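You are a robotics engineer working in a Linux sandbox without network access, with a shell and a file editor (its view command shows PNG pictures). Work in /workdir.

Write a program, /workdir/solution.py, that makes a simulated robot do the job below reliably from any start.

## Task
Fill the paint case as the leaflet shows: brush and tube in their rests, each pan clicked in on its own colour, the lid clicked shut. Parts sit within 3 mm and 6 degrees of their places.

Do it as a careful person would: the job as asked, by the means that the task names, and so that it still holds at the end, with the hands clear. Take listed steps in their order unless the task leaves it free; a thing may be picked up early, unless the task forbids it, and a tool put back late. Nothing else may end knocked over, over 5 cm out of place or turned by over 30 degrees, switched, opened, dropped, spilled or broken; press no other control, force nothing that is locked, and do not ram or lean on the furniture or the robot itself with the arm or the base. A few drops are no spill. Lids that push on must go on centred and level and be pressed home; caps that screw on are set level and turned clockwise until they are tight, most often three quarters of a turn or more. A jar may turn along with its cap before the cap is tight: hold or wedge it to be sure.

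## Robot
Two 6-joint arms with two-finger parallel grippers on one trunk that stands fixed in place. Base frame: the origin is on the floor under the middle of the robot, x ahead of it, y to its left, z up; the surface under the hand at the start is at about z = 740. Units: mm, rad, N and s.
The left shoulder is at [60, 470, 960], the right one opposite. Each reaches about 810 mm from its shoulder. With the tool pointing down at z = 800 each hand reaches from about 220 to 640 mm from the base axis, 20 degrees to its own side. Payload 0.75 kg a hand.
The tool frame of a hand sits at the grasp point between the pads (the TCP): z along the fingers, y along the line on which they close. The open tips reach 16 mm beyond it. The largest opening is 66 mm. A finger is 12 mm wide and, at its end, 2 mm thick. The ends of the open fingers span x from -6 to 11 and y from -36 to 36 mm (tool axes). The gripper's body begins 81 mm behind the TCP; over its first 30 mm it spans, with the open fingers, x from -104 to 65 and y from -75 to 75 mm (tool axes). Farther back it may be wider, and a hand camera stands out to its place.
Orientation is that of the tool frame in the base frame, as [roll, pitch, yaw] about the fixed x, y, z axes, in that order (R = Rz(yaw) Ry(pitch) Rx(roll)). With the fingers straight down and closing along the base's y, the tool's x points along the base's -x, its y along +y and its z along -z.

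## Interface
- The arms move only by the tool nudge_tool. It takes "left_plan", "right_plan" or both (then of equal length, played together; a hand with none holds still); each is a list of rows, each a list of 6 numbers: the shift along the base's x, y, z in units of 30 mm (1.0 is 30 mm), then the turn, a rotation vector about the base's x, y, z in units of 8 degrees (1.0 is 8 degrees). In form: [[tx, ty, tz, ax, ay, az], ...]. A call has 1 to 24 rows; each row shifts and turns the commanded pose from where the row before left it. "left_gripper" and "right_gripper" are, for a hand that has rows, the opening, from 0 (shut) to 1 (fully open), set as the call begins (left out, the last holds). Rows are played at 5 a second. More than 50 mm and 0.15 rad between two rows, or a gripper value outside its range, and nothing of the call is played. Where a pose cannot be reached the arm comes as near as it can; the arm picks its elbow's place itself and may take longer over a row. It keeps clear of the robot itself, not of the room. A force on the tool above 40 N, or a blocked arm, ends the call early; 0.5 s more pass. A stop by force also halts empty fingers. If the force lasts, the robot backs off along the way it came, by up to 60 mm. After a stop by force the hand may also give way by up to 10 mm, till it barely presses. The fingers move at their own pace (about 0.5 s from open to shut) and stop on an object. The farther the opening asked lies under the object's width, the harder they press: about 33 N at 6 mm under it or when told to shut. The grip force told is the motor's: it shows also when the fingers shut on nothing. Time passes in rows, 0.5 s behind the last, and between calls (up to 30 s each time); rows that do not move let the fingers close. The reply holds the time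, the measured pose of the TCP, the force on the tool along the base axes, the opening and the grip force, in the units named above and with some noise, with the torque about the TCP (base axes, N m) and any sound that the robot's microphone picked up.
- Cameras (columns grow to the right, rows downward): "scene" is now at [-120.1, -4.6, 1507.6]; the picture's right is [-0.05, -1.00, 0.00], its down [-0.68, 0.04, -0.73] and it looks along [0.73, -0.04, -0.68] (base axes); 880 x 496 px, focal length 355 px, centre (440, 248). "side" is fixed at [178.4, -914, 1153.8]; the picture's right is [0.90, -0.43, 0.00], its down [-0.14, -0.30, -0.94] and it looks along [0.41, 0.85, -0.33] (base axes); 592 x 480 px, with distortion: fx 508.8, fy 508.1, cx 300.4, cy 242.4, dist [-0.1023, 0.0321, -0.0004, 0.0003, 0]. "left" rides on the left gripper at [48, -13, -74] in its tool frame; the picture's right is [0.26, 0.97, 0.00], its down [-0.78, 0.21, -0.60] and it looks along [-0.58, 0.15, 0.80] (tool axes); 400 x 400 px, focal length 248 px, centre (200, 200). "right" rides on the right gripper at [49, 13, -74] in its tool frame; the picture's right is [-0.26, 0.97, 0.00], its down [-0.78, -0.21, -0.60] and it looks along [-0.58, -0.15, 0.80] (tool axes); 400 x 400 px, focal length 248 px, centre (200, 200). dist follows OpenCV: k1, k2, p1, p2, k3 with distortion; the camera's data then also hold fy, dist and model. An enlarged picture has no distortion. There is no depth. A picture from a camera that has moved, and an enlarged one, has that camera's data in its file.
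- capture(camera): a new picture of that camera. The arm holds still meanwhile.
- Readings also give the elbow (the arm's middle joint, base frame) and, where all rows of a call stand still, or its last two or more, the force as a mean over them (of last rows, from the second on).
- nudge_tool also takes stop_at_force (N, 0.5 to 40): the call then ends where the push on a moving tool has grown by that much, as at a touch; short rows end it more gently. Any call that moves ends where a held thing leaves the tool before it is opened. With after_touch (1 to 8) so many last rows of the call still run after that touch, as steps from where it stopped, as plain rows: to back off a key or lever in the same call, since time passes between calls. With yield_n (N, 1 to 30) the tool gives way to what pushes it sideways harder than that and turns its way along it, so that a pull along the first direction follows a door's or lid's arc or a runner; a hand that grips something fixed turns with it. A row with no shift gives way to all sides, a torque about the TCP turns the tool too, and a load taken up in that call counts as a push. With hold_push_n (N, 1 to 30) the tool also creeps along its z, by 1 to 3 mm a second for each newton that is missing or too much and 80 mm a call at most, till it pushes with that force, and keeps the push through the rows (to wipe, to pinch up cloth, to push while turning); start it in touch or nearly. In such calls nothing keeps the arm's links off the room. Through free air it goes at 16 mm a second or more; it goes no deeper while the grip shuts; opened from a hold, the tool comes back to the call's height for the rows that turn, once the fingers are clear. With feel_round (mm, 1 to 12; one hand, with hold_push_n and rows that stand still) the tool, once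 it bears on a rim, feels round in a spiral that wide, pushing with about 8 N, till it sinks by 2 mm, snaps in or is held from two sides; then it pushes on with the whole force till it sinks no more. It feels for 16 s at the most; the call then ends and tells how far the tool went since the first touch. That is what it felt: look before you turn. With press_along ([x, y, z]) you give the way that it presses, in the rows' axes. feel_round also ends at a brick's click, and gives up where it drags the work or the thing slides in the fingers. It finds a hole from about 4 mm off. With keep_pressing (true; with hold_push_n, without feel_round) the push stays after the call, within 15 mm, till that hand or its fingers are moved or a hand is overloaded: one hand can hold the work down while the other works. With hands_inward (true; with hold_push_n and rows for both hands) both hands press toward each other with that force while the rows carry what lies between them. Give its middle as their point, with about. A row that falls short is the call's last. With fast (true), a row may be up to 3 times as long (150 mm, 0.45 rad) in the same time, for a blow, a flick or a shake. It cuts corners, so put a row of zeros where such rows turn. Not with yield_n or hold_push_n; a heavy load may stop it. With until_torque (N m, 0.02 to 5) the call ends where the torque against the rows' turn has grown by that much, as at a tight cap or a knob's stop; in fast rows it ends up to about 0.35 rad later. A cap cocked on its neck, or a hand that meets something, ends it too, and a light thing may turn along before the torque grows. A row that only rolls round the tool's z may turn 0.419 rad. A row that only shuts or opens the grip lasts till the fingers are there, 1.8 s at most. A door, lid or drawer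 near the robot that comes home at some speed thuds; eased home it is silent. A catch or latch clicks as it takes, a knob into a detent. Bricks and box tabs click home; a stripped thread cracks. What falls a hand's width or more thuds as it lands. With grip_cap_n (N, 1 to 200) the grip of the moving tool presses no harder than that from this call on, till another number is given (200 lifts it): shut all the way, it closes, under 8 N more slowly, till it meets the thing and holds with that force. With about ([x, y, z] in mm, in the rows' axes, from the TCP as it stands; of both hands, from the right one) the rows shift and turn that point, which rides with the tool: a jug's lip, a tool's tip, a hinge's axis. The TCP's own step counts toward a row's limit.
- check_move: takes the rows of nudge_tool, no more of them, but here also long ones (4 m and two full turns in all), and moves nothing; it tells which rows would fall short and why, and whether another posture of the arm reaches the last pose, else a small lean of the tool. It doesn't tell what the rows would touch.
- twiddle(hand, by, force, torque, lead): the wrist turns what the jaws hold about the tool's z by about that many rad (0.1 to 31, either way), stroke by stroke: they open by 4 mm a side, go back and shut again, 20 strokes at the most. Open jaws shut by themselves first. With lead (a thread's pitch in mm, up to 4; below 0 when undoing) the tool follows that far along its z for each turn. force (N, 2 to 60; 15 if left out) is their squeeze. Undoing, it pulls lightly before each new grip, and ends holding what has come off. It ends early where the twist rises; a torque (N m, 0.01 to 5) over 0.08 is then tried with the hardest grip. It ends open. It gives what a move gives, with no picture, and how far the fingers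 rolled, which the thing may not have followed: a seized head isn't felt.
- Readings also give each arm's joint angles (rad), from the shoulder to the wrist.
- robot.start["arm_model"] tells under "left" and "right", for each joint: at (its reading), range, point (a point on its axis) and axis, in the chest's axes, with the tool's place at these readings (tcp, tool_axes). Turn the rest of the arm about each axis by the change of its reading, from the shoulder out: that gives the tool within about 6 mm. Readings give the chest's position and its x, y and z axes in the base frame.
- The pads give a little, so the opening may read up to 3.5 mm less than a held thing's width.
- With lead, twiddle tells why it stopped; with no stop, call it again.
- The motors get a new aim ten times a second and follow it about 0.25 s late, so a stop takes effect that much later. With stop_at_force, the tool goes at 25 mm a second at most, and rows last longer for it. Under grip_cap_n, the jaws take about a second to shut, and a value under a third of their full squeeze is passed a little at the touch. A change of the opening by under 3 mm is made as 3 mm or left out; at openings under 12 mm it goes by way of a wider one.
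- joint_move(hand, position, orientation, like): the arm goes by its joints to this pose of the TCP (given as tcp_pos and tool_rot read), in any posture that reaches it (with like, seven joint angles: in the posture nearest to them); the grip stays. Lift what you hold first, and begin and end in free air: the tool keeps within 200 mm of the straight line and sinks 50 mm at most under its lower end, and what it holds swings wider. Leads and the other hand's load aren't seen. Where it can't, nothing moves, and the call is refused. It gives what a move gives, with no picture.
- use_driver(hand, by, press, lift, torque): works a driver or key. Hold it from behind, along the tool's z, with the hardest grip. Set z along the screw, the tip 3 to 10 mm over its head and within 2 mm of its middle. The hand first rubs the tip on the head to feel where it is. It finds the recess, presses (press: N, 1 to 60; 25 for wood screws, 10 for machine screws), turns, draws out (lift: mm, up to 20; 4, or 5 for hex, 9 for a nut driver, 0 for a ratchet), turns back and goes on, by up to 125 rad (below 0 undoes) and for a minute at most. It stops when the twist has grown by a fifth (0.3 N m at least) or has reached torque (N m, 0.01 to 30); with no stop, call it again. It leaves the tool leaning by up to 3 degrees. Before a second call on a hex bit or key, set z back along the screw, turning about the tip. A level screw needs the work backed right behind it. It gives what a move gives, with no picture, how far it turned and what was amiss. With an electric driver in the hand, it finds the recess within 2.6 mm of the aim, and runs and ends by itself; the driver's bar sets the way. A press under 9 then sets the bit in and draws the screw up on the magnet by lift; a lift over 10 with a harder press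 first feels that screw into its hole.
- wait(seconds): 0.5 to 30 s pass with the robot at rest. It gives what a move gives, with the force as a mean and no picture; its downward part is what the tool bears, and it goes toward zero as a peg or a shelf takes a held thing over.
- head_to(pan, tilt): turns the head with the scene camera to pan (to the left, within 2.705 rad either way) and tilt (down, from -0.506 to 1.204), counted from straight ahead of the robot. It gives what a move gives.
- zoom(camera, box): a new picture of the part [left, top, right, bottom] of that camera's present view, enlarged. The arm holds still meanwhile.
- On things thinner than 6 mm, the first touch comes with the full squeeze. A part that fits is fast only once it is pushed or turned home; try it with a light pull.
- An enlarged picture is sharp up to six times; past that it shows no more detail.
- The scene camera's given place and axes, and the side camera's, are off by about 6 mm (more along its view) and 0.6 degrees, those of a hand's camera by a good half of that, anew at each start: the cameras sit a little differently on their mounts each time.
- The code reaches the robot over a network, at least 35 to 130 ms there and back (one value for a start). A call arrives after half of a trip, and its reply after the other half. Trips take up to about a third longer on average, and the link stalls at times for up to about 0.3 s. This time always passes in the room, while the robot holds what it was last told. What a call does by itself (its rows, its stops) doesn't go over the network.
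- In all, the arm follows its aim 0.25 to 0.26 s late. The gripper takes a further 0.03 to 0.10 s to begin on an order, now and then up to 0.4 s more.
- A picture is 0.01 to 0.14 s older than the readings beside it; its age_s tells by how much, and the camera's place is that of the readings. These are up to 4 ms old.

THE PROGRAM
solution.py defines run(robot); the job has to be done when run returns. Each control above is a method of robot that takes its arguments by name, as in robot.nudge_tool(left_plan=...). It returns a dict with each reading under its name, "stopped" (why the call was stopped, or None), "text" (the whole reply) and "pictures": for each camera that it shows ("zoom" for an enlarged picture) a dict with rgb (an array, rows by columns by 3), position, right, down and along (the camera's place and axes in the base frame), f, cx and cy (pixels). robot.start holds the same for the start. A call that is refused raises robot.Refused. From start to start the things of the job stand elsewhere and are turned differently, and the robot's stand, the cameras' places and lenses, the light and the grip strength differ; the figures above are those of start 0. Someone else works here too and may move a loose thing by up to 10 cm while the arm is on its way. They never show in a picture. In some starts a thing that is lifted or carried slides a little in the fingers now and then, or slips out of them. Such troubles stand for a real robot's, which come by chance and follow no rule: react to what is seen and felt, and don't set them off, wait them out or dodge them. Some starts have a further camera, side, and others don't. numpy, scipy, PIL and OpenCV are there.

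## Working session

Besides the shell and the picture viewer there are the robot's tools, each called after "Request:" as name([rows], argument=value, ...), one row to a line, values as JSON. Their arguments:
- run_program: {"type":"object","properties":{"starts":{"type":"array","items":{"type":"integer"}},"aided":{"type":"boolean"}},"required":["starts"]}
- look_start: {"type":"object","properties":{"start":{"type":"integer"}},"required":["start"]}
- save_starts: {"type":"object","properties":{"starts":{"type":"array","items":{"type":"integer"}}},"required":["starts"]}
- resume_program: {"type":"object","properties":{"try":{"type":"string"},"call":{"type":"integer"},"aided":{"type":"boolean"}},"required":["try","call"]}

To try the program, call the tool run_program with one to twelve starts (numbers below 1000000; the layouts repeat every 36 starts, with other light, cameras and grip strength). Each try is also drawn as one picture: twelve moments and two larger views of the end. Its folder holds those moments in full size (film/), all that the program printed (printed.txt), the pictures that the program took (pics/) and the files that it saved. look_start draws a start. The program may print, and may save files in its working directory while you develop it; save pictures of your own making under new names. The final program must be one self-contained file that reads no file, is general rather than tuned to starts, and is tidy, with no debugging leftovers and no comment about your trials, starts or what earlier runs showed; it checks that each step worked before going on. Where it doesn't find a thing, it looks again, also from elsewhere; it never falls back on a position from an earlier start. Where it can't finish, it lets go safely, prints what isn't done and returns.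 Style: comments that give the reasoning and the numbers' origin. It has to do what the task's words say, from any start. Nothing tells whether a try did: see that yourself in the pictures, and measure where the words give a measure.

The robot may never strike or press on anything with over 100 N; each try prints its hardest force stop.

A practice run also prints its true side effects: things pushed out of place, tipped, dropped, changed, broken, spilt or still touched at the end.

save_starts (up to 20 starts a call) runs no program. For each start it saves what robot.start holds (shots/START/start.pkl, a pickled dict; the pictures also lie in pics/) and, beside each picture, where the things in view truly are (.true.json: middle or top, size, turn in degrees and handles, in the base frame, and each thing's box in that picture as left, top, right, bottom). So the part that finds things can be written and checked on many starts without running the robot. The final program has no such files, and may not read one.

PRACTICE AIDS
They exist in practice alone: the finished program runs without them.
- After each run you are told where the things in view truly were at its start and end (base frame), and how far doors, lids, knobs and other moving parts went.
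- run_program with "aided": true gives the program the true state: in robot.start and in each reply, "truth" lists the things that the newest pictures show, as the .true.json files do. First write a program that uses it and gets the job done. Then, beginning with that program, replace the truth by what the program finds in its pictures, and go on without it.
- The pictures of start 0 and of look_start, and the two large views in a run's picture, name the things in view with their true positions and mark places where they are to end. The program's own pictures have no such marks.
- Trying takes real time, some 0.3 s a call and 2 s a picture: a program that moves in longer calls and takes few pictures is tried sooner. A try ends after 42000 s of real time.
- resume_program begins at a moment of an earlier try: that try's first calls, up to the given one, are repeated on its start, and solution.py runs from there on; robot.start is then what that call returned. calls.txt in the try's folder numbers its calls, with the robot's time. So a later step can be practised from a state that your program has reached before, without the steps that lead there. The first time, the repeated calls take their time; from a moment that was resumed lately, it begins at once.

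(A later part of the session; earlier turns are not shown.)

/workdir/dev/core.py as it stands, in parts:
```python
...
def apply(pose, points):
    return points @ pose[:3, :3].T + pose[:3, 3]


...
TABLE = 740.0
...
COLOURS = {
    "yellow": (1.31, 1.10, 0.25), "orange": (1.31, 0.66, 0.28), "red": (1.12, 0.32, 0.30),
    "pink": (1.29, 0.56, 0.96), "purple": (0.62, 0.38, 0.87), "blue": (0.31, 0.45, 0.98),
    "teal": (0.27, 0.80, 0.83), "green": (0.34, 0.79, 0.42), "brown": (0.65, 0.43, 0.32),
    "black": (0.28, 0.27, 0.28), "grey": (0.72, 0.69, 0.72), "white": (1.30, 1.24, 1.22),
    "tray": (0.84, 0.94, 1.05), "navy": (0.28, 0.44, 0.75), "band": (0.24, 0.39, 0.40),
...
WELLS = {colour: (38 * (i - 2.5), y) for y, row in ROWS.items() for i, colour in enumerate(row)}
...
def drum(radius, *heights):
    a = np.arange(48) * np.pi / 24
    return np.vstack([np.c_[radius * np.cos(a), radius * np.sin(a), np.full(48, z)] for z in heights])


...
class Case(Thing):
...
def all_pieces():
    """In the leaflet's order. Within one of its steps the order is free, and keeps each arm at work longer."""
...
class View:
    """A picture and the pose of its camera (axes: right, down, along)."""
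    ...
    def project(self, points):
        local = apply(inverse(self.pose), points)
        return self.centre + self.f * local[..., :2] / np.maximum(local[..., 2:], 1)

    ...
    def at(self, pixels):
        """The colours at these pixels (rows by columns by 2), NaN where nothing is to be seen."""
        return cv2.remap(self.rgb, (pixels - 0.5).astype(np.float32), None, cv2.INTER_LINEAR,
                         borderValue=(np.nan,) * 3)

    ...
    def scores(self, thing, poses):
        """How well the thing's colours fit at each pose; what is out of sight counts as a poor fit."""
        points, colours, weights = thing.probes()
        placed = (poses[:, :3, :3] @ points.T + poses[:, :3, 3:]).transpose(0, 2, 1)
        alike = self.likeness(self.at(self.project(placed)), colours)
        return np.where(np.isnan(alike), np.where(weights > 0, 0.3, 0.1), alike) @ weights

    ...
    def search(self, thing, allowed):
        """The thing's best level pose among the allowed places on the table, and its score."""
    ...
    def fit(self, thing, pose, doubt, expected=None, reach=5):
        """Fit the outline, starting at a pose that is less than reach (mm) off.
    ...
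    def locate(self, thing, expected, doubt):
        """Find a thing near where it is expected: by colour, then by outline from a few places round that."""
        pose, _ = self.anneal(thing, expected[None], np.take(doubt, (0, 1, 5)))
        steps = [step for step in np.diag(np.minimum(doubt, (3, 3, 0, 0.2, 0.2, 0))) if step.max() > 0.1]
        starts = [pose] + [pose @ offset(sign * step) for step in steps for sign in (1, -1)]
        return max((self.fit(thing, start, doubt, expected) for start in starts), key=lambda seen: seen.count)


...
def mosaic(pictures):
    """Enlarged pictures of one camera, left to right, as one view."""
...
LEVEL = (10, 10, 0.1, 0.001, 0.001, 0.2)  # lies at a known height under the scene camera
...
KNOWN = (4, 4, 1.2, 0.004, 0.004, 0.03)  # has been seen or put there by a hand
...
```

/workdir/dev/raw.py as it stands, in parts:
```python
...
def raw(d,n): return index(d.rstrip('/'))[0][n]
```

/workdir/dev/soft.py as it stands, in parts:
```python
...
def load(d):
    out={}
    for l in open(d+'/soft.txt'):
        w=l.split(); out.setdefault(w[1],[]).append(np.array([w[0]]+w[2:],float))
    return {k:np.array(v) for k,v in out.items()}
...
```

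```bash
cd /workdir; cat dev/p5_job.py
```

```text
# ---------------------------------------------------------------- the job

# How far the six numbers of a pose may be off (mm, rad), for a thing that:
LEVEL = (10, 10, 0.1, 0.001, 0.001, 0.2)  # lies at a known height under the scene camera
LYING = (8, 8, 1.5, 0.004, 0.004, 0.05)  # has only been seen by the scene camera
KNOWN = (4, 4, 1.2, 0.004, 0.004, 0.03)  # has been seen or put there by a hand
ENDWISE = (0.7, 4, 1.5, 0.004, 0.004, 0.02)  # has just been measured along its length
FALLEN = (8, 8, 6, 0.15, 0.15, 0.1)  # may lie on top of something
HELD = (1.2, 0.4, 0.8, 0.005, 0.005, 0.005)  # is between the fingers
SLID = (4, 0.4, 3, 0.005, 0.005, 0.005)  # has slid between them

# The job is given up after so many setbacks in a row, or after three moves for each of its pieces.
PATIENCE, MOVES = 8, 45


class Job:
    def __init__(self, robot):
        self.robot = robot
        self.arms = [Arm(robot, side) for side in ("left", "right")]
        self.eyes = {arm: Eye(arm) for arm in self.arms}
        self.pieces = all_pieces()
        self.case = Case(self.pieces)
        self.trays = []
        self.scene, self.boxes, self.scene_error = None, None, np.eye(4)
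        self.sightings, self.places = [], []
        self.moves, self.setbacks = 0, 0

    def things(self):
        return self.trays + self.pieces + [self.case]

    def seat_of(self, piece):
        return self.case.pose @ piece.seat

    def use(self, arm):
        """One arm works at a time, the other waits out of its way."""
        for other in self.arms:
            if other is not arm:
                other.park()

    def look(self, arm):
        return self.eyes[arm].look(self.scene)

    # -- finding things

    def outside(self, points):
        return on_table(points) & ~self.case.covers(points)

    def in_case(self, piece):
        return piece.pose is not None and self.case.covers(piece.pose[:3, 3])

    def survey(self):
        """Look at the whole table, in two enlarged halves, and find the case and all that is loose."""
        self.use(None)
        if self.boxes is None:
            self.robot.head_to(pan=0, tilt=0.8)
            view = mosaic([self.robot.capture(camera="scene")["pictures"]["scene"]])
            bottom, top = view.project(np.array([(215, 0, TABLE), (790, 0, TABLE + 40)]))[:, 1]
            width = (bottom - top) * 880 / 496
            self.boxes = [[int(left), int(top), int(left + width), int(bottom)]
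                          for left in (view.centre[0] - width + 4, view.centre[0] - 4)]
        self.scene = scene = mosaic([self.robot.zoom(camera="scene", box=box)["pictures"]["zoom"]
                                     for box in self.boxes])
        scene.pose = self.scene_error @ scene.pose
        spots = np.stack(np.mgrid[240:700:10, -450:450:10, TABLE:TABLE + 1], -1)[:, :, 0]
        scene.white = np.nanmedian(scene.at(scene.project(spots)), axis=(0, 1))
        self.trays = scene.trays()
        pose = scene.spot(self.case, on_table, LEVEL)
        self.place_case(self.hunt(self.case, [on_table]) if pose is None else pose)
        for piece in self.left():
            pose = scene.spot(piece, self.outside, LEVEL)
            if pose is not None or not self.in_case(piece):
                piece.pose = pose

    def hunt(self, thing, regions):
        """Look for a thing with the hands' cameras, over the case first and then all over the table."""
        spots = [] if self.case.pose is None else [self.case.pose @ flat(x, 0, 0) for x in (-60, 60)]
        spots += [flat(x, y, TABLE) for y in (300, 0, -300) for x in (570, 350)]
        views = []
        for spot in spots:
            arm = nearest(self.arms, spot)
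            self.use(arm)
            arm.swing(self.viewpoint(arm, spot, 170), FULL_OPENING)
            views.append(self.look(arm))
            pose = views[-1].spot(thing, regions[0], LYING)
            if pose is not None:
                return pose
        for region in regions[1:]:
            for view in views:
                pose = view.spot(thing, region, LYING)
                if pose is not None:
                    return pose
        raise Trouble(f"the {thing.name} is not to be seen")

    def viewpoint(self, arm, pose, distance, lean=5, spin=0, aside=0):
        """A hand pose that shows a place above the fingers; it leans more where reach is short."""
        for more in range(0, 60, 3):
            axes = leaning(arm.bearing(pose[:3, 3]) + rad(aside), rad(lean + more), rad(spin))
            hand = frame(pose[:3, 3], axes) @ frame((0.2 * distance - 25, 0, -distance - more))
            if arm.room(arm.joints_for(hand)) > 0.07 and hand[2, 3] > TABLE + 60:
                return hand
        raise Trouble("a place is too far away to look at")

    def broadside(self, arm, pose):
        """A view from above that has a long piece across the picture, with both its ends in sight."""
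        spin = wrap(2 * (arm.bearing(pose[:3, 3]) - yaw_of(pose)) + np.pi) / 2
        arm.swing(self.viewpoint(arm, pose, 90, spin=np.degrees(spin)), FULL_OPENING)
        return self.look(arm)

    def calibrate(self):
        """Both hands look at the case from several sides, which shows their joints' errors."""
        by_scene = inverse(self.scene_error) @ self.case.pose
        sightings, places = list(self.sightings), self.places + [(*by_scene[:2, 3], yaw_of(by_scene))]
        for arm in self.arms:
            self.use(arm)
            for way in (200, 5, 0, 0), (150, 25, 60, 15), (170, 15, -60, -15):
                arm.swing(self.viewpoint(arm, self.case.pose, *way), FULL_OPENING)
                view = self.look(arm)
                pose, _ = view.search(self.case, lambda points: norm(points - self.case.pose[:3, 3], axis=1) < 190)
                seen = view.fit(self.case, pose, (30, 30, 15, 0.1, 0.1, 0.1), reach=8)
                if seen.share > 0.7 and seen.count > 60:
                    sightings.append((self.eyes[arm], arm.q, len(places) - 1,
                                      seen._replace(pose=inverse(view.pose) @ seen.pose)))
                    self.place_case(calibrate(list(self.eyes.values()), sightings, places)[0][-1])
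        if len(sightings) < len(self.sightings) + 5 or calibrate(list(self.eyes.values()), sightings, places)[1] > 3.5:
            self.sightings, self.places = [], []
            raise Trouble("the hands' views of the case do not agree")
        self.sightings, self.places = sightings, places
        self.shift_loose(self.case.pose @ inverse(self.scene_error @ by_scene), self.case.pose, np.inf)
        self.scene_error = self.case.pose @ inverse(by_scene)

    def shift_loose(self, change, middle, radius):
        """Where the scene camera is wrong about one thing, it is as wrong about its neighbours."""
        for thing in self.trays + self.left():
            if thing.pose is not None and not self.in_case(thing) and norm((thing.pose - middle)[:3, 3]) < radius:
                thing.pose = change @ thing.pose

    def place_case(self, pose):
        """What lies in the case moves with it."""
        for piece in self.pieces:
            if piece.seated:
                piece.pose = pose @ piece.seat
            elif self.in_case(piece):
                piece.pose = pose @ inverse(self.case.pose) @ piece.pose
        self.case.pose = pose

    def track_case(self, view):
        seen = view.locate(self.case, self.case.pose, KNOWN)
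        if seen.share < 0.5 or seen.count < 25:
            raise Trouble("the case is not where it was")
        self.place_case(seen.pose)

    def sight(self, view, piece, expected, doubt, upset):
        """A piece's pose, or None. The freer fit is believed only if it explains much more of the outline."""
        seen = view.locate(piece, expected, doubt)
        if seen.share < 0.6:
            freer = view.locate(piece, expected, upset)
            seen = freer if freer.share > seen.share + 0.2 else seen
        return seen.pose if seen.share > 0.4 and seen.count >= 25 else None

    def observe(self, view, piece, doubt):
        """Measure where a piece lies, and bring its surroundings into line with that."""
        pose = self.sight(view, piece, piece.pose, doubt, FALLEN)
        if pose is None:
            raise Trouble(f"the {piece.name} is not where it was")
        shift = (pose - piece.pose)[:3, 3] * (1, 1, 0)
        if self.in_case(piece):
            view.hide(apply(pose, piece.body))
            self.track_case(view)
        elif norm(shift) < 10:
            self.shift_loose(frame(shift), pose, 300)
        piece.pose = pose

    # -- the case

    def bring_case(self):
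        """Drag the case by one of its plates to where both arms reach all its wells. Returns whether it did."""
        for drags in range(3):
            plan = plan_slide(self.arms, self.case, self.trays, self.pieces)
            if plan is None:
                return drags > 0
            arm, grip, goal = plan
            self.use(arm)
            arm.swing(backed(self.case.pose @ grip, 50), FULL_OPENING)
            self.track_case(self.look(arm))
            self.approach(arm, self.case.pose @ grip, 14)
            arm.grip(0)
            if not 0.8 < arm.width < 6:
                raise Trouble("the fingers missed the case's plate")
            start, angle = self.case.pose, difference(self.case.pose, goal)[5]
            shift = goal[:3, 3] - start[:3, 3]
            arm.follow([arm.joints_for(frame(t * shift) @ start @ flat(0, 0, 1, t * angle) @ grip)
                        for t in eased(int(max(norm(shift) / 10, abs(angle) / 0.05)) + 4)])
            self.place_case(goal)
            self.let_go(arm, 14)
            self.track_case(self.look(arm))
        return True

    # -- handling

    def approach(self, arm, hand, opening):
        """Come in along the fingers, with a stop short of the thing to take out the last error."""
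        arm.go(backed(hand, 16), opening=opening)
        arm.settle(backed(hand, 16), 1.5)
        arm.go(hand)
        miss = arm.settle(hand, 1.3)
        if miss[2] > 3 or norm(miss) > 5:
            raise Trouble("something is in the fingers' way")

    def let_go(self, arm, opening):
        arm.held = None
        arm.grip(min(opening, FULL_OPENING))
        arm.go(backed(arm.hand, 50))

    def plan(self, arms, piece):
        return plan_move(arms, piece, self.seat_of(piece), Ground(self.things(), piece))

    def pick(self, piece):
        """Look at the piece from near, and grip it. Returns the move that the grasp is meant for."""
        move = self.plan(self.arms, piece)
        arm = move.arm
        self.use(arm)
        if piece.long:
            self.observe(self.broadside(arm, piece.pose), piece, LYING)
            move = self.plan([arm], piece)
        arm.swing(backed(move.hand, 50), piece.width + 30)
        self.observe(self.look(arm), piece, ENDWISE if piece.long else LYING)
        move = self.plan([arm], piece)
        if norm(difference(arm.hand, move.hand)[3:]) > 0.3:
            arm.swing(backed(move.hand, 50))
        self.approach(arm, move.hand, move.opening)
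        # The thin tube and the brush get a light grip.
        arm.grip(0, 200 if piece.clicks else 14)
        arm.piece = piece
        arm.held = frame(apply(inverse(arm.hand), move.hand[:3, 3]) * (1, 0, 1)) @ inverse(move.grasp)
        if not arm.holds():
            raise Trouble(f"the fingers missed the {piece.name}")
        return move

    def carry(self, arm, target):
        """Take the piece over a target, low, so that it doesn't fall far if it slips.

        Returns the target in that turn, of those that leave the piece the same, which suits the arm best.
        """
        piece, here = arm.piece, arm.hand @ arm.held
        ground = Ground(self.things(), piece)
        height = max(ground.highest(here, target, piece.length + 30), CASE_FLOOR + 14) + 12 + piece.depth
        up = raised(arm.hand, height - here[2, 3])
        for _, hand in ranked(arm, piece, target, inverse(arm.held), ground, piece.width + LOOSE, 0.03):
            for long_way in False, True:
                path = arm.line(up, raised(hand, height - target[2, 3]), long_way)
                if arm.room(path) > -0.02:
                    arm.follow(np.vstack([arm.line(arm.hand, up), path]))
                    if not arm.holds():
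                        raise Trouble(f"the {piece.name} has slipped out")
                    return hand @ arm.held
        raise Trouble(f"there is no way to carry the {piece.name}")

    def set_down(self, arm, target):
        piece = arm.piece
        arm.go(raised(self.carry(arm, target) @ inverse(arm.held), 1))
        piece.pose, piece.level = target, target[2, 3]
        self.let_go(arm, piece.width + LOOSE)

    def aim(self, arm):
        """Bring the piece over its seat, where one picture shows both. Returns the hand pose that seats it."""
        piece, seat = arm.piece, self.seat_of(arm.piece)
        same = inverse(seat) @ self.carry(arm, seat)
        view = self.look(arm)
        if piece.name in WELLS:
            # The dot under the pan has its colour, and would pass for a part of it.
            view.hide(apply(seat, drum(12, -7)))
        # The tube and the brush are seen end on here, which tells less than the look before the grip did.
        if piece.clicks:
            pose = self.sight(view, piece, arm.hand @ arm.held, HELD, SLID)
            if pose is not None:
                arm.held = inverse(arm.hand) @ pose
        view.hide(apply(arm.hand @ arm.held, piece.body))
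        self.track_case(view)
        return self.seat_of(piece) @ same @ inverse(arm.held)

    def lower(self, arm, hand):
        """Set the piece lightly into its seat. Returns whether it went in.

        Before its click a piece waits up to 2 mm over its seat; on the rim it is 4.5 mm over it.
        """
        arm.go(raised(hand, 9))
        arm.settle(raised(hand, 9), 0.9)
        arm.go(raised(hand, 2))
        for force in (3, 7) if arm.piece.clicks else (2,):
            arm.press(hand, force)
        height = arm.hand[2, 3] - hand[2, 3]
        arm.follow([arm.q])
        return height < 3.3 or arm.piece.seated

    def inspect(self, arm, piece):
        """How far a piece lies from its seat, as a share of the 3 mm and 6 degrees that are allowed."""
        self.observe(self.broadside(arm, piece.pose) if piece.long else self.look(arm), piece, KNOWN)
        miss = difference(self.seat_of(piece), piece.pose)
        return max(norm(miss[:2]) / 3, norm(miss[4:]) / rad(6) if piece.long else 0)

    def push(self, arm, piece, axes):
        """Press a piece home with the shut fingertips; in a grip it would slide before it clicks."""
        top = raised(self.seat_of(piece), piece.body[:, 2].max())[:3, 3]
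        # Leaning fingers touch with their lower corner.
        hand = frame(top, axes) @ frame((4.8 * np.tanh(axes[2, 0] / 0.1), 0, 0))
        arm.swing(raised(hand, 10), 0)
        arm.settle(raised(hand, 10), 2)
        arm.go(raised(hand, 2))
        # In small steps, so as to stop at the click. A push fit takes up to about 25 N.
        for force in range(8, 33, 3):
            if not piece.seated:
                arm.press(hand, force)
        arm.go(raised(arm.hand, 25))

    def put_in(self, piece):
        """Move a piece into the case, or to a place from which it can go there.

        A piece that ends up askew, or doesn't click, stays unseated and is picked up again.
        """
        if piece.pose is None or self.setbacks > 1:
            piece.pose = self.hunt(piece, [self.outside, on_table])
        move = self.pick(piece)
        arm = move.arm
        if not np.allclose(move.target, self.seat_of(piece)):
            return self.set_down(arm, move.target)
        any(self.lower(arm, self.aim(arm)) for _ in range(3))
        axes = arm.hand[:3, :3]
        piece.pose = raised(self.seat_of(piece), 1.5 * piece.clicks)
        self.let_go(arm, piece.width + LOOSE)
        if not piece.clicks:
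            piece.seated = self.inspect(arm, piece) < 0.55
        elif not piece.seated and self.inspect(arm, piece) < (0.6 if piece.long else 0.9):
            self.push(arm, piece, axes)

    def empty_hands(self):
        """Lay a loose piece back where it came from, let go of anything else, and draw back."""
        for arm in self.arms:
            try:
                if arm.holds() and not arm.piece.seated:
                    arm.go(raised(arm.hand, 20))
                    arm.jump(arm.lead(arm.q))
                    self.set_down(arm, arm.piece.pose)
                elif arm.command is not None and not arm.parked:
                    self.let_go(arm, arm.width + LOOSE)
            finally:
                arm.held = None

    # -- the whole job

    def get_ready(self):
        self.empty_hands()
        self.survey()
        if self.setbacks == PATIENCE // 2:
            self.sightings, self.places = [], []
        if not self.sightings:
            for eye in self.eyes.values():
                eye.find_fingers()
            self.calibrate()
        if self.bring_case():
            self.survey()
            self.calibrate()

    def fill(self):
        """Put the pieces in, in the leaflet's order."""
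        while self.left() and self.moves < MOVES:
            self.moves += 1
            piece = self.left()[0]
            if piece.name != "lid" or self.in_case(piece) or self.sticks_in_place():
                self.put_in(piece)
            if piece.seated:
                self.setbacks = 0

    def left(self):
        return [piece for piece in self.pieces if not piece.seated]

    def sticks_in_place(self):
        """The last chance to see whether the tube or the brush has been knocked."""
        arm = nearest(self.arms, self.case.pose)
        self.use(arm)
        for piece in self.pieces[:2]:
            piece.seated = self.inspect(arm, piece) < 0.7
        return all(piece.seated for piece in self.pieces[:2])

    def finish(self):
        self.empty_hands()
        self.use(None)

    def attempt(self, *steps):
        try:
            for step in steps:
                step()
            return True
        except (Trouble, self.robot.Refused) as trouble:
            print(f"Setback: {trouble}.")
            self.setbacks += 1
            return False

    def run(self):
        while self.setbacks < PATIENCE and not self.attempt(self.get_ready, self.fill):
            pass
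        any(self.attempt(self.finish) for _ in range(3))
        left = [piece.name for piece in self.left()]
        print("Not in place: " + ", ".join(left) + "." if left else "The case is filled and shut.")


def run(robot):
    Job(robot).run()
```

```bash
cd /workdir; cat dev/harness.py; cat dev/raw.py; ls runs | tail -30
```

```text
"""Dev only: logs what the job does without touching its code."""
import sys,time,pickle,traceback,os,re,builtins
sys.path.insert(0,'/workdir/dev')
import core
from core import *
np.set_printoptions(precision=1,suppress=True,linewidth=200)
NAMES={'tube':'paint tube','brush':'short brush','lid':'case lid','case':'paint case'}
LOG=open('log.txt','w'); S={'truth':{},'all':{},'n':0,'t':0,'k':0,'job':None,'brief':[]}
def log(*a): print(S['n'],*a,file=LOG,flush=True)
def brief(*a): S['brief'].append(' '.join(map(str,a))); log('##',*a)
def truth(name,key='truth'): return S[key].get(NAMES.get(name,name+' paint pan'))
class Spy:
    def __init__(s,r): s._r=r; s.start=r.start; s.Refused=r.Refused
    def __getattr__(s,k):
        def f(**kw):
            S['n']+=1; o=getattr(s._r,k)(**kw); S['t']=o.get('time_s',S['t'])
            if o.get('truth'): S['truth']={t['name']:t for t in o['truth']}; S['all'].update(S['truth'])
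            snd=[l for l in o['text'].split('\n') if re.search('sound|click|thud|heard|short|felt|left the',l,re.I)]
            if (snd and k!='check_move') or o.get('stopped'): log('   REPLY',k,o.get('stopped'),snd)
            if any(re.search('thud|pop',l) for l in snd): brief('SOUND',S['n'],snd)
            return o
        return f
def draw(im,V,t,pose,z,col):
    for c,_ in t.parts: cv2.polylines(im,[(cv2.convexHull(V.project(apply(pose,c)).astype(np.float32))*z*16-8).astype(np.int32)],True,col,1,cv2.LINE_AA,4)
def hook(cls,name,after=None,before=None):
    f=getattr(cls,name)
    def g(*a,**k):
        if before: before(*a,**k)
        r=f(*a,**k)
        if after: after(r,*a,**k)
        return r
    setattr(cls,name,g)
def located(r,V,t,exp,doubt,*a,**k):
    tr=truth(t.name); d=difference(exp,r.pose); kind=[n for n in 'LEVEL LYING KNOWN ENDWISE FALLEN HELD SLID'.split() if getattr(core,n) is doubt]
    log(' locate',t.name,*kind,f'share {r.share:.2f} n {r.count} moved',d[:3],np.degrees(d[3:]),'at',r.pose[:3,3],round(np.degrees(yaw_of(r.pose)),1),'true',tr and (tr['centre'],tr['yaw'],tr['tilt']))
    os.makedirs('ov',exist_ok=True)
    if kind!=['FALLEN'] and kind!=['SLID']: pickle.dump((V.pose,V.white,V.f,V.centre,exp,tr,[c for _,c in t.parts],S['job'].case.pose),open(f"ov/{S['n']:03d}_{t.name}.pkl",'wb')); cv2.imwrite(f"ov/{S['n']:03d}_{t.name}.png",np.nan_to_num(V.rgb,nan=0)[...,::-1].astype(np.uint8))
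    z=2 if V.rgb.shape[1]<500 else 1
    im=cv2.resize(np.nan_to_num(V.rgb,nan=128)[...,::-1].astype(np.uint8),None,fx=z,fy=z); draw(im,V,t,r.pose,z,(255,0,255)); cv2.imwrite(f"ov/{S['n']:03d}_{t.name}_{''.join(kind)}.jpg",im)
def surveyed(r,J):
    log('== survey',{t.name:None if t.pose is None else t.pose[:2,3].round().astype(int).tolist() for t in J.things() if not getattr(t,'seated',0)})
    log('   off',{t.name:round(norm(t.pose[:2,3]-truth(t.name,'all')['centre'][:2])) for t in J.things() if t.pose is not None and truth(t.name,'all') and not getattr(t,'seated',0)})
def true_miss(p):
    c,t=truth('case','all'),truth(p.name,'all')
    if c and t: return apply(inverse(flat(*c['centre'][:2],746,rad(c['yaw']))@p.seat),np.array(t['centre'],float))-(0,0,19*(p.name=='lid')),t['tilt']
def verdict(R,J):
    R.capture(camera='scene'); c=truth('case','all')
    if not c: return
    C=flat(*c['centre'][:2],746,rad(c['yaw'])); bad=[]; rods=[]
    for p in J.pieces:
        t=truth(p.name,'all'); d=apply(inverse(C@p.seat),np.array(t['centre'],float))-(0,0,19*(p.name=='lid'))
        if not p.clicks: rods.append(f"{p.name} {d} {wrap(rad(t['yaw']-c['yaw']))*57.3:.0f}")
        if norm(d[:2])>3 or abs(d[2])>1: bad.append(f"{p.name} {d}")
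    S['brief'].insert(0,f"VERDICT {bad or 'ok'} {rods}"); log(S['brief'][0])
def install():
    hook(View,'locate',located)
    hook(View,'spot',lambda r,V,t,*a:V.rgb.shape[1]<500 and log(' spot',t.name,None if r is None else r[:3,3],(truth(t.name) or {}).get('centre')))
    hook(Arm,'settle',lambda r,A,h,w:log(' settle',A.side,f'{norm(r):.1f}',A.hand[:3,3]-h[:3,3],'F',A.force if hasattr(A,'force') else '','lean',round(np.degrees(np.arccos(-h[2,2]))),'at',h[:3,3]))
    hook(Arm,'take',lambda r,A,o:setattr(A,'force',np.array(o[A.side+'_ft_force'])))
    hook(Arm,'press',lambda r,A,h,f:log('  press',f,A.hand[:3,3]-h[:3,3],A.force,A.width))
    hook(Arm,'grip',lambda r,A,o,*a,**k:log(' grip',A.side,o,'->',A.width,'F',A.force))
    hook(core,'calibrate',lambda r,E,*a:log(' calib',round(r[1],1),[e.arm.errors*1e3 for e in E],r[0][-1][:2,3],(truth('case') or {}).get('centre')))
    hook(core,'plan_slide',lambda r,*a:log(' slide',r and (r[0].side,r[1][:3,3],r[2][:3,3],round(np.degrees(yaw_of(r[2]))))))
    hook(core,'plan_move',lambda r,*a:log(' move',r.arm.side,round(r.strain,1),r.target[:3,3]))
    hook(Job,'put_in',before=lambda J,p:log('== put_in',p.name,'t',S['t']))
    hook(Job,'lower',lambda r,J,A,h:log(' lower',A.piece.name,r,A.hand[:3,3]-h[:3,3],A.force))
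    hook(Job,'inspect',lambda r,J,A,p:log(' inspect',p.name,f'{r:.2f}','miss',difference(J.seat_of(p),p.pose)[:3],'true',true_miss(p)))
    hook(Job,'push',lambda r,J,A,p,a:log(' push',p.name,p.seated))
    hook(Arm,'follow',lambda r,A,p,*a:norm(A.hand[:3,3]-A.hand_at(p[-1])[:3,3])>5 and log(' FAR',A.side,A.hand[:3,3]-A.hand_at(p[-1])[:3,3],'room',round(A.room(p[-1]),2),A.force))
    hook(Job,'survey',surveyed)
    core.print=lambda m:brief(S['n'],m)
def main(robot,body=None):
    install(); t0=time.time(); R=Spy(robot)
    try:
        S['job']=J=Job(R); (body or Job.run)(J); verdict(R,J)
    except Exception: log(traceback.format_exc()); brief('EXC',traceback.format_exc()[-300:])
    print(*S['brief'][:14],f"calls {S['n']} sim {S['t']:.0f}s real {time.time()-t0:.0f}s",sep='\n')
import glob,functools
@functools.lru_cache(None)
def index(d):
    calls=[int(l.split()[0]) for l in open(d+'/calls.txt') if l.split()[-1] in('capture','zoom')]
    pics=[p for p in sorted(glob.glob(d+'/pics/*.png'),key=lambda p:int(p.split('/')[-1].split('_')[0])) if not p.split('/')[-1].startswith('000_')]
    return dict(zip(calls,pics)),len(calls),len(pics)
def raw(d,n): return index(d.rstrip('/'))[0][n]
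017_start13
017_start2
017_start20
017_start28
017_start33
017_start7
017_start9
018_start7
019_start13
019_start7
020_start7
021_start0
021_start13
021_start16
021_start2
021_start20
021_start22
021_start33
021_start4
022_start0
022_start16
022_start20
022_start22
022_start3
022_start33
022_start4
022_start8
023_start0
023_start16
023_start22
```

```bash
cd /workdir; tail -40 runs/022_start3/log.txt | cut -c1-220
```

```text
605  spot case None [386.0, -1.0, 747.0]
607  spot case None [386.0, -1.0, 747.0]
612  spot case None [386.0, -1.0, 747.0]
614  spot case None [386.0, -1.0, 747.0]
616  spot case None [386.0, -1.0, 747.0]
618  spot case None [386.0, -1.0, 747.0]
618 ## 618 Setback: the case is not to be seen.
619  grip right 66.0 -> 65.6 F [ 0.9  0.5 -1.3]
626  spot case None [386.0, -1.0, 747.0]
630  spot case None [386.0, -1.0, 747.0]
632  spot case None [386.0, -1.0, 747.0]
634  spot case None [386.0, -1.0, 747.0]
639  spot case None [386.0, -1.0, 747.0]
641  spot case None [386.0, -1.0, 747.0]
643  spot case None [386.0, -1.0, 747.0]
645  spot case None [386.0, -1.0, 747.0]
645 ## 645 Setback: the case is not to be seen.
646  grip right 66.0 -> 65.6 F [ 2.   1.  -0.8]
653  spot case None [386.0, -1.0, 747.0]
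657  spot case None [386.0, -1.0, 747.0]
659  spot case None [386.0, -1.0, 747.0]
661  spot case None [386.0, -1.0, 747.0]
666  spot case None [386.0, -1.0, 747.0]
668  spot case None [386.0, -1.0, 747.0]
670  spot case None [386.0, -1.0, 747.0]
672  spot case None [386.0, -1.0, 747.0]
672 ## 672 Setback: the case is not to be seen.
673  grip right 66.0 -> 65.6 F [ 1.5 -0.6 -1.1]
680  spot case None [386.0, -1.0, 747.0]
684  spot case None [386.0, -1.0, 747.0]
686  spot case None [386.0, -1.0, 747.0]
688  spot case None [386.0, -1.0, 747.0]
693  spot case None [386.0, -1.0, 747.0]
695  spot case None [386.0, -1.0, 747.0]
697  spot case None [386.0, -1.0, 747.0]
699  spot case None [386.0, -1.0, 747.0]
699 ## 699 Setback: the case is not to be seen.
700  grip right 66.0 -> 65.6 F [ 0.7 -0.7 -0.4]
703 ## 703 Not in place: lid.
704 VERDICT ok ['tube [-0.3 -0.8  0. ] 0', 'brush [1.1 0.1 0. ] -1']
```

```bash
cd /workdir; grep -n "put_in lid" -A40 runs/022_start3/log.txt | cut -c1-220 | head -60; cd dev; python3 -c "
from raw import raw
print(raw('/workdir/runs/022_start3',510))"; ls ../runs/022_start3/ov | tail
```

```text
370:487 == put_in lid t 859.8
371-487  move right 0.2 [390.2  -7.2 745.9]
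372-490  locate lid LYING share 0.98 n 131 moved [ 1.3 -0.4  1.6] [-0.   0.  -0.3] at [ 553.8 -478.2  745.7] 179.9 true ([559.0, -469.0, 762.0], 1.0, 0)
373-490  move right 0.2 [390.2  -7.2 745.9]
374-492  locate lid ENDWISE share 1.00 n 134 moved [-1.   0.  -0.2] [ 0.2 -0.1  0. ] at [ 554.8 -478.3  745.5] 179.9 true ([559.0, -469.0, 762.0], 1.0, 0)
375-492  move right 0.2 [390.2  -7.2 745.9]
376-493  settle right 1.1 [0.1 0.1 1.1] F [-0.7  0.1 -0.5] lean 0 at [ 554.8 -478.1  788. ]
377-494  settle right 0.7 [-0.1  0.2  0.7] F [-2.7 -0.6 -0.9] lean 0 at [ 554.8 -478.2  772. ]
378-495  grip right 0 -> 13.2 F [-4.5 -0.2  0.5]
379-498  locate lid HELD share 0.83 n 95 moved [ 1.9 -0.4 -1.3] [-0.1  0.1  0. ] at [391.4  -8.8 776.5] -13.1 true ([385.0, -1.0, 797.0], -13.0, 0)
380-498  locate case KNOWN share 0.67 n 126 moved [-0.2  0.   0.8] [-0.1 -0.2 -0.1] at [390.3  -7.2 746.8] 166.8 true ([386.0, -1.0, 747.0], 168.0, 0)
381-502  settle right 1.1 [ 0.3 -0.5 -0.9] F [ 3.5  5.2 -2.1] lean 0 at [388.6  -6.4 785. ]
382-504   press 3 [ 1.3 -1.4 -0.4] [-1.5 -2.9  1.2] 13.2
383-505   press 7 [ 1.6 -1.5 -1.1] [-0.5 -1.8  7.9] 13.2
384-506  lower lid True [ 1.7 -1.3 -1.4] [2.6 5.4 0.9]
385-507  grip right 20 -> 20.2 F [ 3.5  5.2 -0.6]
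386-510  locate lid KNOWN share 0.75 n 97 moved [ 1.   1.3 -0.4] [-0.  -0.   0.3] at [389.   -8.3 747.9] 167.1 true ([385.0, -1.0, 766.0], -12.0, 0)
387-510  locate case KNOWN share 0.42 n 122 moved [-0.   0.2 -0.3] [ 0.2  0.  -0.1] at [390.3  -7.4 746.5] 166.6 true ([386.0, -1.0, 747.0], 168.0, 0)
388-510 ## 510 Setback: the case is not where it was.
389-511  grip right 66.0 -> 65.6 F [ 1.1  1.1 -0.2]
390-518  spot case None [386.0, -1.0, 747.0]
391-522  spot case None [386.0, -1.0, 747.0]
392-524  spot case None [386.0, -1.0, 747.0]
393-526  spot case None [386.0, -1.0, 747.0]
394-531  spot case None [386.0, -1.0, 747.0]
395-533  spot case None [386.0, -1.0, 747.0]
396-535  spot case None [386.0, -1.0, 747.0]
397-537  spot case None [386.0, -1.0, 747.0]
398-537 ## 537 Setback: the case is not to be seen.
399-538  grip right 66.0 -> 65.6 F [0.7 0.9 0.3]
400-545  spot case None [386.0, -1.0, 747.0]
401-549  spot case None [386.0, -1.0, 747.0]
402-551  spot case None [386.0, -1.0, 747.0]
403-553  spot case None [386.0, -1.0, 747.0]
404-558  spot case None [386.0, -1.0, 747.0]
405-560  spot case None [386.0, -1.0, 747.0]
406-562  spot case None [386.0, -1.0, 747.0]
407-564  spot case None [386.0, -1.0, 747.0]
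408-564 ## 564 Setback: the case is not to be seen.
409-565  grip right 66.0 -> 65.6 F [1.6 1.3 0.7]
410-572  spot case None [386.0, -1.0, 747.0]
/workdir/runs/022_start3/pics/559_right.png
498_case_KNOWN.jpg
498_lid.pkl
498_lid.png
498_lid_HELD.jpg
510_case.pkl
510_case.png
510_case_KNOWN.jpg
510_lid.pkl
510_lid.png
510_lid_KNOWN.jpg
```

View /workdir/runs/022_start3/ov/510_case_KNOWN.jpg

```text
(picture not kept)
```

```bash
cd /workdir; grep -h "put_in lid" -A22 runs/022_start{0,8,20,33}/log.txt | grep -E "locate|inspect|push|press" | cut -c1-200; cd dev; python3 -c "
from raw import raw
for n in (513,514,515,516):
    try: print(n,raw('/workdir/runs/022_start3',n))
    except Exception as e: print(n,'-')"
```

```text
499  locate lid LYING share 0.99 n 128 moved [ 0.1 -0.3 -0.4] [-0.  -0.   0.2] at [ 578.3 -418.7  743.6] 179.6 true ([578.0, -422.0, 762.0], -1.0, 0)
501  locate lid ENDWISE share 1.00 n 137 moved [-0.7  0.4  1.1] [ 0.1 -0.1 -0.4] at [ 579.1 -419.2  744.7] 179.2 true ([578.0, -422.0, 762.0], -1.0, 0)
507  locate lid HELD share 0.86 n 108 moved [ 0.6 -0.2 -0.7] [0.1 0.2 0. ] at [377.1  -7.  777.4] 50.9 true ([378.0, -9.0, 796.0], 51.0, 1)
507  locate case KNOWN share 0.78 n 145 moved [-0.1  1.2  0.7] [-0.1 -0.   0.2] at [377.   -7.  746.5] -128.9 true ([378.0, -8.0, 747.0], -129.0, 0)
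512   press 3 [ 0.7 -0.6  0.9] [1.1 1.3 0.2] 13.3
513   press 7 [ 0.6 -0.6  0.1] [-0.4 -0.1  7.9] 13.3
518  locate lid KNOWN share 0.78 n 100 moved [0.2 0.4 0.8] [-0. -0.  0.] at [377.2  -7.4 748.8] -128.9 true ([379.0, -9.0, 766.0], 51.0, 0)
518  locate case KNOWN share 0.72 n 207 moved [0.1 0.1 0.4] [ 0.  -0.3 -0.1] at [377.   -7.1 746.9] -129.0 true ([378.0, -8.0, 747.0], -129.0, 0)
518  inspect lid 0.12 miss [0.1 0.3 1.9] true (array([0.1, 1.4, 1. ]), 0)
522   press 8 [-0.2 -0.9 -0.8] [ 0.3  0.2 13.2] 0.0
523   press 11 [-0.  -0.9 -0.8] [-0.7 -0.6 14.2] 0.0
524   press 14 [-0.  -1.  -0.9] [-3.4 -4.1 18. ] 0.0
537  locate lid LYING share 0.98 n 126 moved [0.4 1.9 1.9] [0.1 0.  0.2] at [ 538.8 -311.   745.9] -2.7 true ([542.0, -304.0, 762.0], -2.0, 0)
539  locate lid ENDWISE share 1.00 n 135 moved [-0.2  0.7 -1.9] [-0.2 -0.   0. ] at [ 538.6 -310.2  744. ] -2.7 true ([542.0, -304.0, 762.0], -2.0, 0)
546  locate lid HELD share 0.76 n 93 moved [ 0.6 -0.7 -2.1] [-0.2  0.2  0.1] at [384.8   5.6 773.5] 37.3 true ([383.0, 9.0, 794.0], 37.0, 1)
546  locate case KNOWN share 0.69 n 137 moved [-0.2 -0.3 -0.3] [-0.  -0.2  0.1] at [383.7   7.5 746.8] -142.8 true ([384.0, 11.0, 747.0], -143.0, 0)
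552   press 3 [ 0.4 -0.   0.3] [4.  4.4 5.6] 13.2
553   press 7 [ 0.3 -0.   0.3] [-1.7 -2.1  7.2] 13.2
558  locate lid KNOWN share 0.72 n 93 moved [-0.5  0.2  0.8] [-0.  -0.   0.1] at [384.2   7.6 749.1] -142.7 true ([384.0, 11.0, 766.0], 37.0, 0)
558  locate case KNOWN share 0.66 n 196 moved [-0.8 -0.2  0. ] [ 0.1 -0.3  0.1] at [384.2   8.1 746.8] -142.7 true ([384.0, 11.0, 747.0], -143.0, 0)
558  inspect lid 0.17 miss [0.3 0.4 2.3] true (array([0., 0., 1.]), 0)
562   press 8 [-0.1 -0.7 -0.3] [ 1.4  1.7 12.8] 0.0
563   press 11 [ 0.  -0.5 -0.5] [ 3.5  4.4 16.2] 0.0
564   press 14 [-0.1 -0.7 -0.5] [ 2.9  5.8 18.7] 0.0
442  locate lid LYING share 0.97 n 129 moved [0.1 1.8 0.7] [0.  0.  0.3] at [ 539.9 -469.1  745. ] 179.4 true ([545.0, -465.0, 762.0], 0.0, 0)
444  locate lid ENDWISE share 1.00 n 137 moved [-0.5 -0.1  1.2] [ 0.2 -0.  -0.4] at [ 540.5 -469.1  746.2] 179.1 true ([545.0, -465.0, 762.0], 0.0, 0)
452  locate lid HELD share 0.80 n 103 moved [ 1.2 -0.6 -2.8] [ 0.2  0.3 -0.3] at [328.   11.6 775. ] 107.2 true ([327.0, 9.0, 797.0], 108.0, 1)
452  locate case KNOWN share 0.68 n 132 moved [ 0.5 -0.2 -0. ] [ 0.  -0.1  0.1] at [328.5  11.8 746.8] -72.4 true ([328.0, 10.0, 747.0], -72.0, 0)
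458   press 3 [-0.   0.1  0.4] [1.2 1.8 1.9] 13.3
459   press 7 [-0.6 -0.5 -1.9] [1.3 2.6 6.5] 13.3
464  locate lid KNOWN share 0.83 n 109 moved [ 0.8 -1.4 -0.6] [-0.1 -0.  -0.2] at [327.4  10.6 747.7] -72.5 true ([327.0, 9.0, 766.0], 109.0, 0)
464  locate case KNOWN share 0.67 n 195 moved [ 1.  -1.   0.2] [-0.1 -0.  -0. ] at [327.9  10.6 747. ] -72.4 true ([327.0, 9.0, 747.0], -71.0, 0)
464  inspect lid 0.17 miss [-0.2 -0.4  0.7] true (array([0., 0., 1.]), 0)
468   press 8 [-0.9 -2.  -0.8] [ 0.3  1.1 12.2] 0.0
469   press 11 [-0.8 -1.6 -1. ] [ 0.9  0.9 15.3] 0.0
470   press 14 [-0.7 -1.5 -1. ] [ 0.3  1.3 19.3] 0.0
539  locate lid LYING share 0.98 n 136 moved [ 3.7 -1.2  2.1] [ 0.1  0.  -0.4] at [ 564.2 -459.7  746.1] -176.5 true ([576.0, -456.0, 762.0], 4.0, 0)
541  locate lid ENDWISE share 1.00 n 145 moved [-1.   0.6  0.6] [ 0.1 -0.1 -0. ] at [ 565.2 -460.2  746.7] -176.6 true ([576.0, -456.0, 762.0], 4.0, 0)
548  locate lid HELD share 0.88 n 123 moved [ 0.3 -0.  -0.5] [0.1 0.3 0.2] at [339.8  20.3 778.3] 96.5 true ([346.0, 20.0, 796.0], 97.0, 1)
548  locate case KNOWN share 0.61 n 110 moved [0.6 0.1 1.1] [-0.   0.3 -0.3] at [338.1  19.9 748.4] 95.9 true ([344.0, 21.0, 747.0], 96.0, 0)
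553   press 3 [-0.8  0.7  0.6] [1.5 2.  4.2] 13.2
554   press 7 [-0.9  1.  -0.1] [0.7 1.8 7.6] 13.2
559  locate lid KNOWN share 0.79 n 107 moved [-0.4  0.7 -1.6] [ 0.1 -0.   0. ] at [337.5  19.5 748.3] 95.9 true ([344.0, 21.0, 766.0], 96.0, 0)
559  locate case KNOWN share 0.59 n 167 moved [-0.   0.4 -0.9] [ 0.1 -0.1  0.1] at [337.7  19.9 747.5] 96.0 true ([344.0, 21.0, 747.0], 96.0, 0)
559  inspect lid 0.15 miss [-0.4  0.3  0.8] true (array([0., 0., 1.]), 0)
563   press 8 [ 0.1 -1.1  0.3] [-1.1 -1.4 12.5] 0.0
564   press 11 [ 0.3 -0.9  0.2] [ 2.   4.8 16.7] 0.0
513 -
514 -
515 /workdir/runs/022_start3/pics/564_zoom.png
516 /workdir/runs/022_start3/pics/565_zoom.png
```

```bash
cd /workdir/dev; cat > t37.py <<'E'
import pickle,glob,cv2,numpy as np
from core import *
np.set_printoptions(precision=2,suppress=True,linewidth=200)
for d,ns in {'3':(498,510),'0':(507,518),'20':(546,558),'33':(452,464),'8':(548,559)}.items():
  for n in ns:
    f=glob.glob(f'../runs/022_start*/ov/{n}_lid.pkl')
    for g in f:
        g=g.replace('_lid.pkl','_case.pkl')
        try: pose,white,ff,c,exp,tr,cols,cp=pickle.load(open(g,'rb'))
        except: continue
        im=cv2.imread(g.replace('.pkl','.png'))[...,::-1]
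        V=View(im,ff,c,pose); V.white=white
        X=[];Y=[]
        for name,(x,y) in WELLS.items():
            p=apply(cp,drum(6,14)+(x,y,0)); s=V.at(V.project(p)[None])[0]
            if np.isnan(s).any() or s.min()==0 or s.std(0).max()>6: continue
            X.append(COLOURS[name]);Y.append(s.mean(0)/white)
        X=np.array(X);Y=np.array(Y)
        print(g[8:],len(X),np.polyfit(X.ravel(),Y.ravel(),1),white)
E
python3 t37.py
```

```text
022_start3/ov/498_case.pkl 2 [0.65 0.36] [136.64 135.11 137.66]
022_start3/ov/510_case.pkl 8 [0.79 0.39] [122.39 111.65 113.22]
022_start0/ov/507_case.pkl 4 [0.53 0.4 ] [147.94 156.66 158.75]
022_start0/ov/518_case.pkl 8 [0.7  0.34] [164.17 163.99 170.64]
022_start8/ov/546_case.pkl 4 [0.59 0.39] [125.93 144.8  155.38]
022_start8/ov/558_case.pkl 8 [0.74 0.34] [132.88 145.12 158.69]
022_start20/ov/452_case.pkl 4 [0.7  0.34] [134.76 135.96 137.78]
022_start20/ov/464_case.pkl 8 [0.77 0.36] [105.3  108.53 103.76]
022_start33/ov/548_case.pkl 3 [0.7  0.24] [139.58 154.32 170.71]
022_start33/ov/559_case.pkl 7 [0.64 0.26] [133.75 164.1  167.05]
```

View /workdir/runs/022_start3/pics/564_zoom.png

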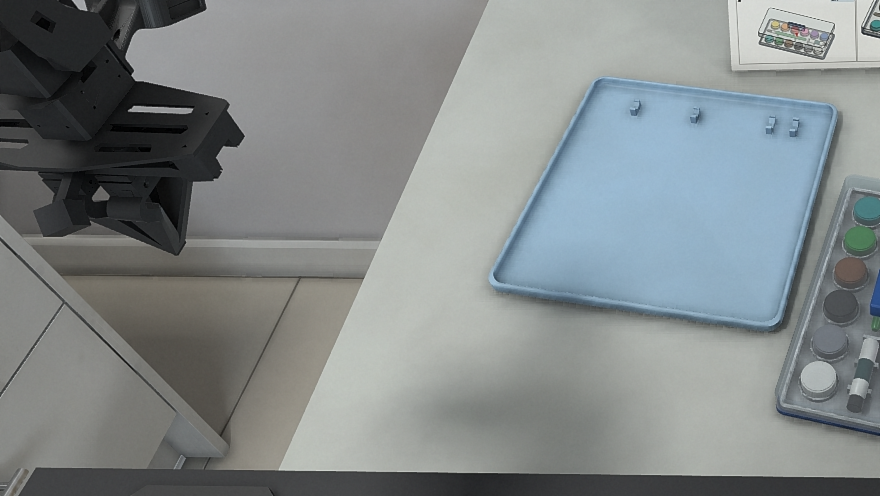

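```bash
cd /workdir/dev; cat > t38.py <<'E'
import pickle,glob,cv2,json,numpy as np
import core
from core import *
from raw import raw
np.set_printoptions(precision=2,suppress=True,linewidth=200)
BASE=dict(COLOURS)
P=all_pieces(); C=Case(P)
for p in P: p.seated=True
def veil(k):
    for n,c in BASE.items(): COLOURS[n]=tuple((1-k)*np.array(c)+k)
for g in ['3/498','3/510','0/507','0/518','8/546','8/558','20/452','20/464','33/548','33/559']:
    s,n=g.split('/'); g=f'../runs/022_start{s}/ov/{n}_case.pkl'
    pose,white,ff,c,exp,tr,cols,cp=pickle.load(open(g,'rb'))
    im=cv2.imread(g.replace('.pkl','.png'))[...,::-1]
    V=View(im,ff,c,pose); V.white=white; V.rgb[(im==0).all(2)]=np.nan
    out=[]
    for k in 0,0.16,0.32:
        veil(k); r=V.locate(C,exp,KNOWN); out.append(f'{r.share:.2f} {r.count} {V.scores(C,r.pose[None])[0]:.2f}')
    print(s,n,out)
def pic(p):
    d=json.load(open(p.replace('.png','.json'))); d['rgb']=cv2.imread(p)[...,::-1]; return d
for pair in (515,516),:
    ps=[pic(raw('../runs/022_start3',n)) for n in pair]
    print(ps[0].keys())
    V=mosaic(ps)
    spots = np.stack(np.mgrid[240:700:10, -450:450:10, TABLE:TABLE + 1], -1)[:, :, 0]
    V.white = np.nanmedian(V.at(V.project(spots)), axis=(0, 1))
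    for k in 0,0.16,0.32:
        veil(k); pose,score=V.search(C,on_table); r=V.fit(C,pose,LEVEL); print(k,score,r.share,r.count,r.pose[:3,3])
E
python3 t38.py
```

```text
3 498 ['0.67 126 0.19', '0.79 150 0.33', '0.83 156 0.42']
3 510 ['0.42 122 0.09', '0.73 211 0.27', '0.78 227 0.57']
0 507 ['0.78 145 0.18', '0.94 173 0.31', '0.94 175 0.40']
0 518 ['0.72 207 0.12', '0.83 238 0.35', '0.85 244 0.60']
8 546 ['0.69 137 0.17', '0.88 176 0.30', '0.90 179 0.39']
8 558 ['0.66 196 0.13', '0.78 232 0.36', '0.83 246 0.57']
20 452 ['0.68 132 0.18', '0.85 164 0.31', '0.88 170 0.40']
20 464 ['0.67 195 0.15', '0.84 243 0.35', '0.89 257 0.54']
33 548 ['0.61 110 0.21', '0.73 131 0.33', '0.75 134 0.33']
33 559 ['0.59 167 0.18', '0.73 206 0.34', '0.76 215 0.31']
dict_keys(['position', 'right', 'down', 'along', 'f', 'cx', 'cy', 'age_s', 'rgb'])
0 0.2223233411583903 0.19298245614035087 11 [168.64 -54.4  746.  ]
0.16 0.45832508423441287 0.9539748953974896 228 [395.07 -13.39 745.98]
0.32 0.6865570980497233 0.9665271966527197 231 [395.07 -13.4  745.98]
```

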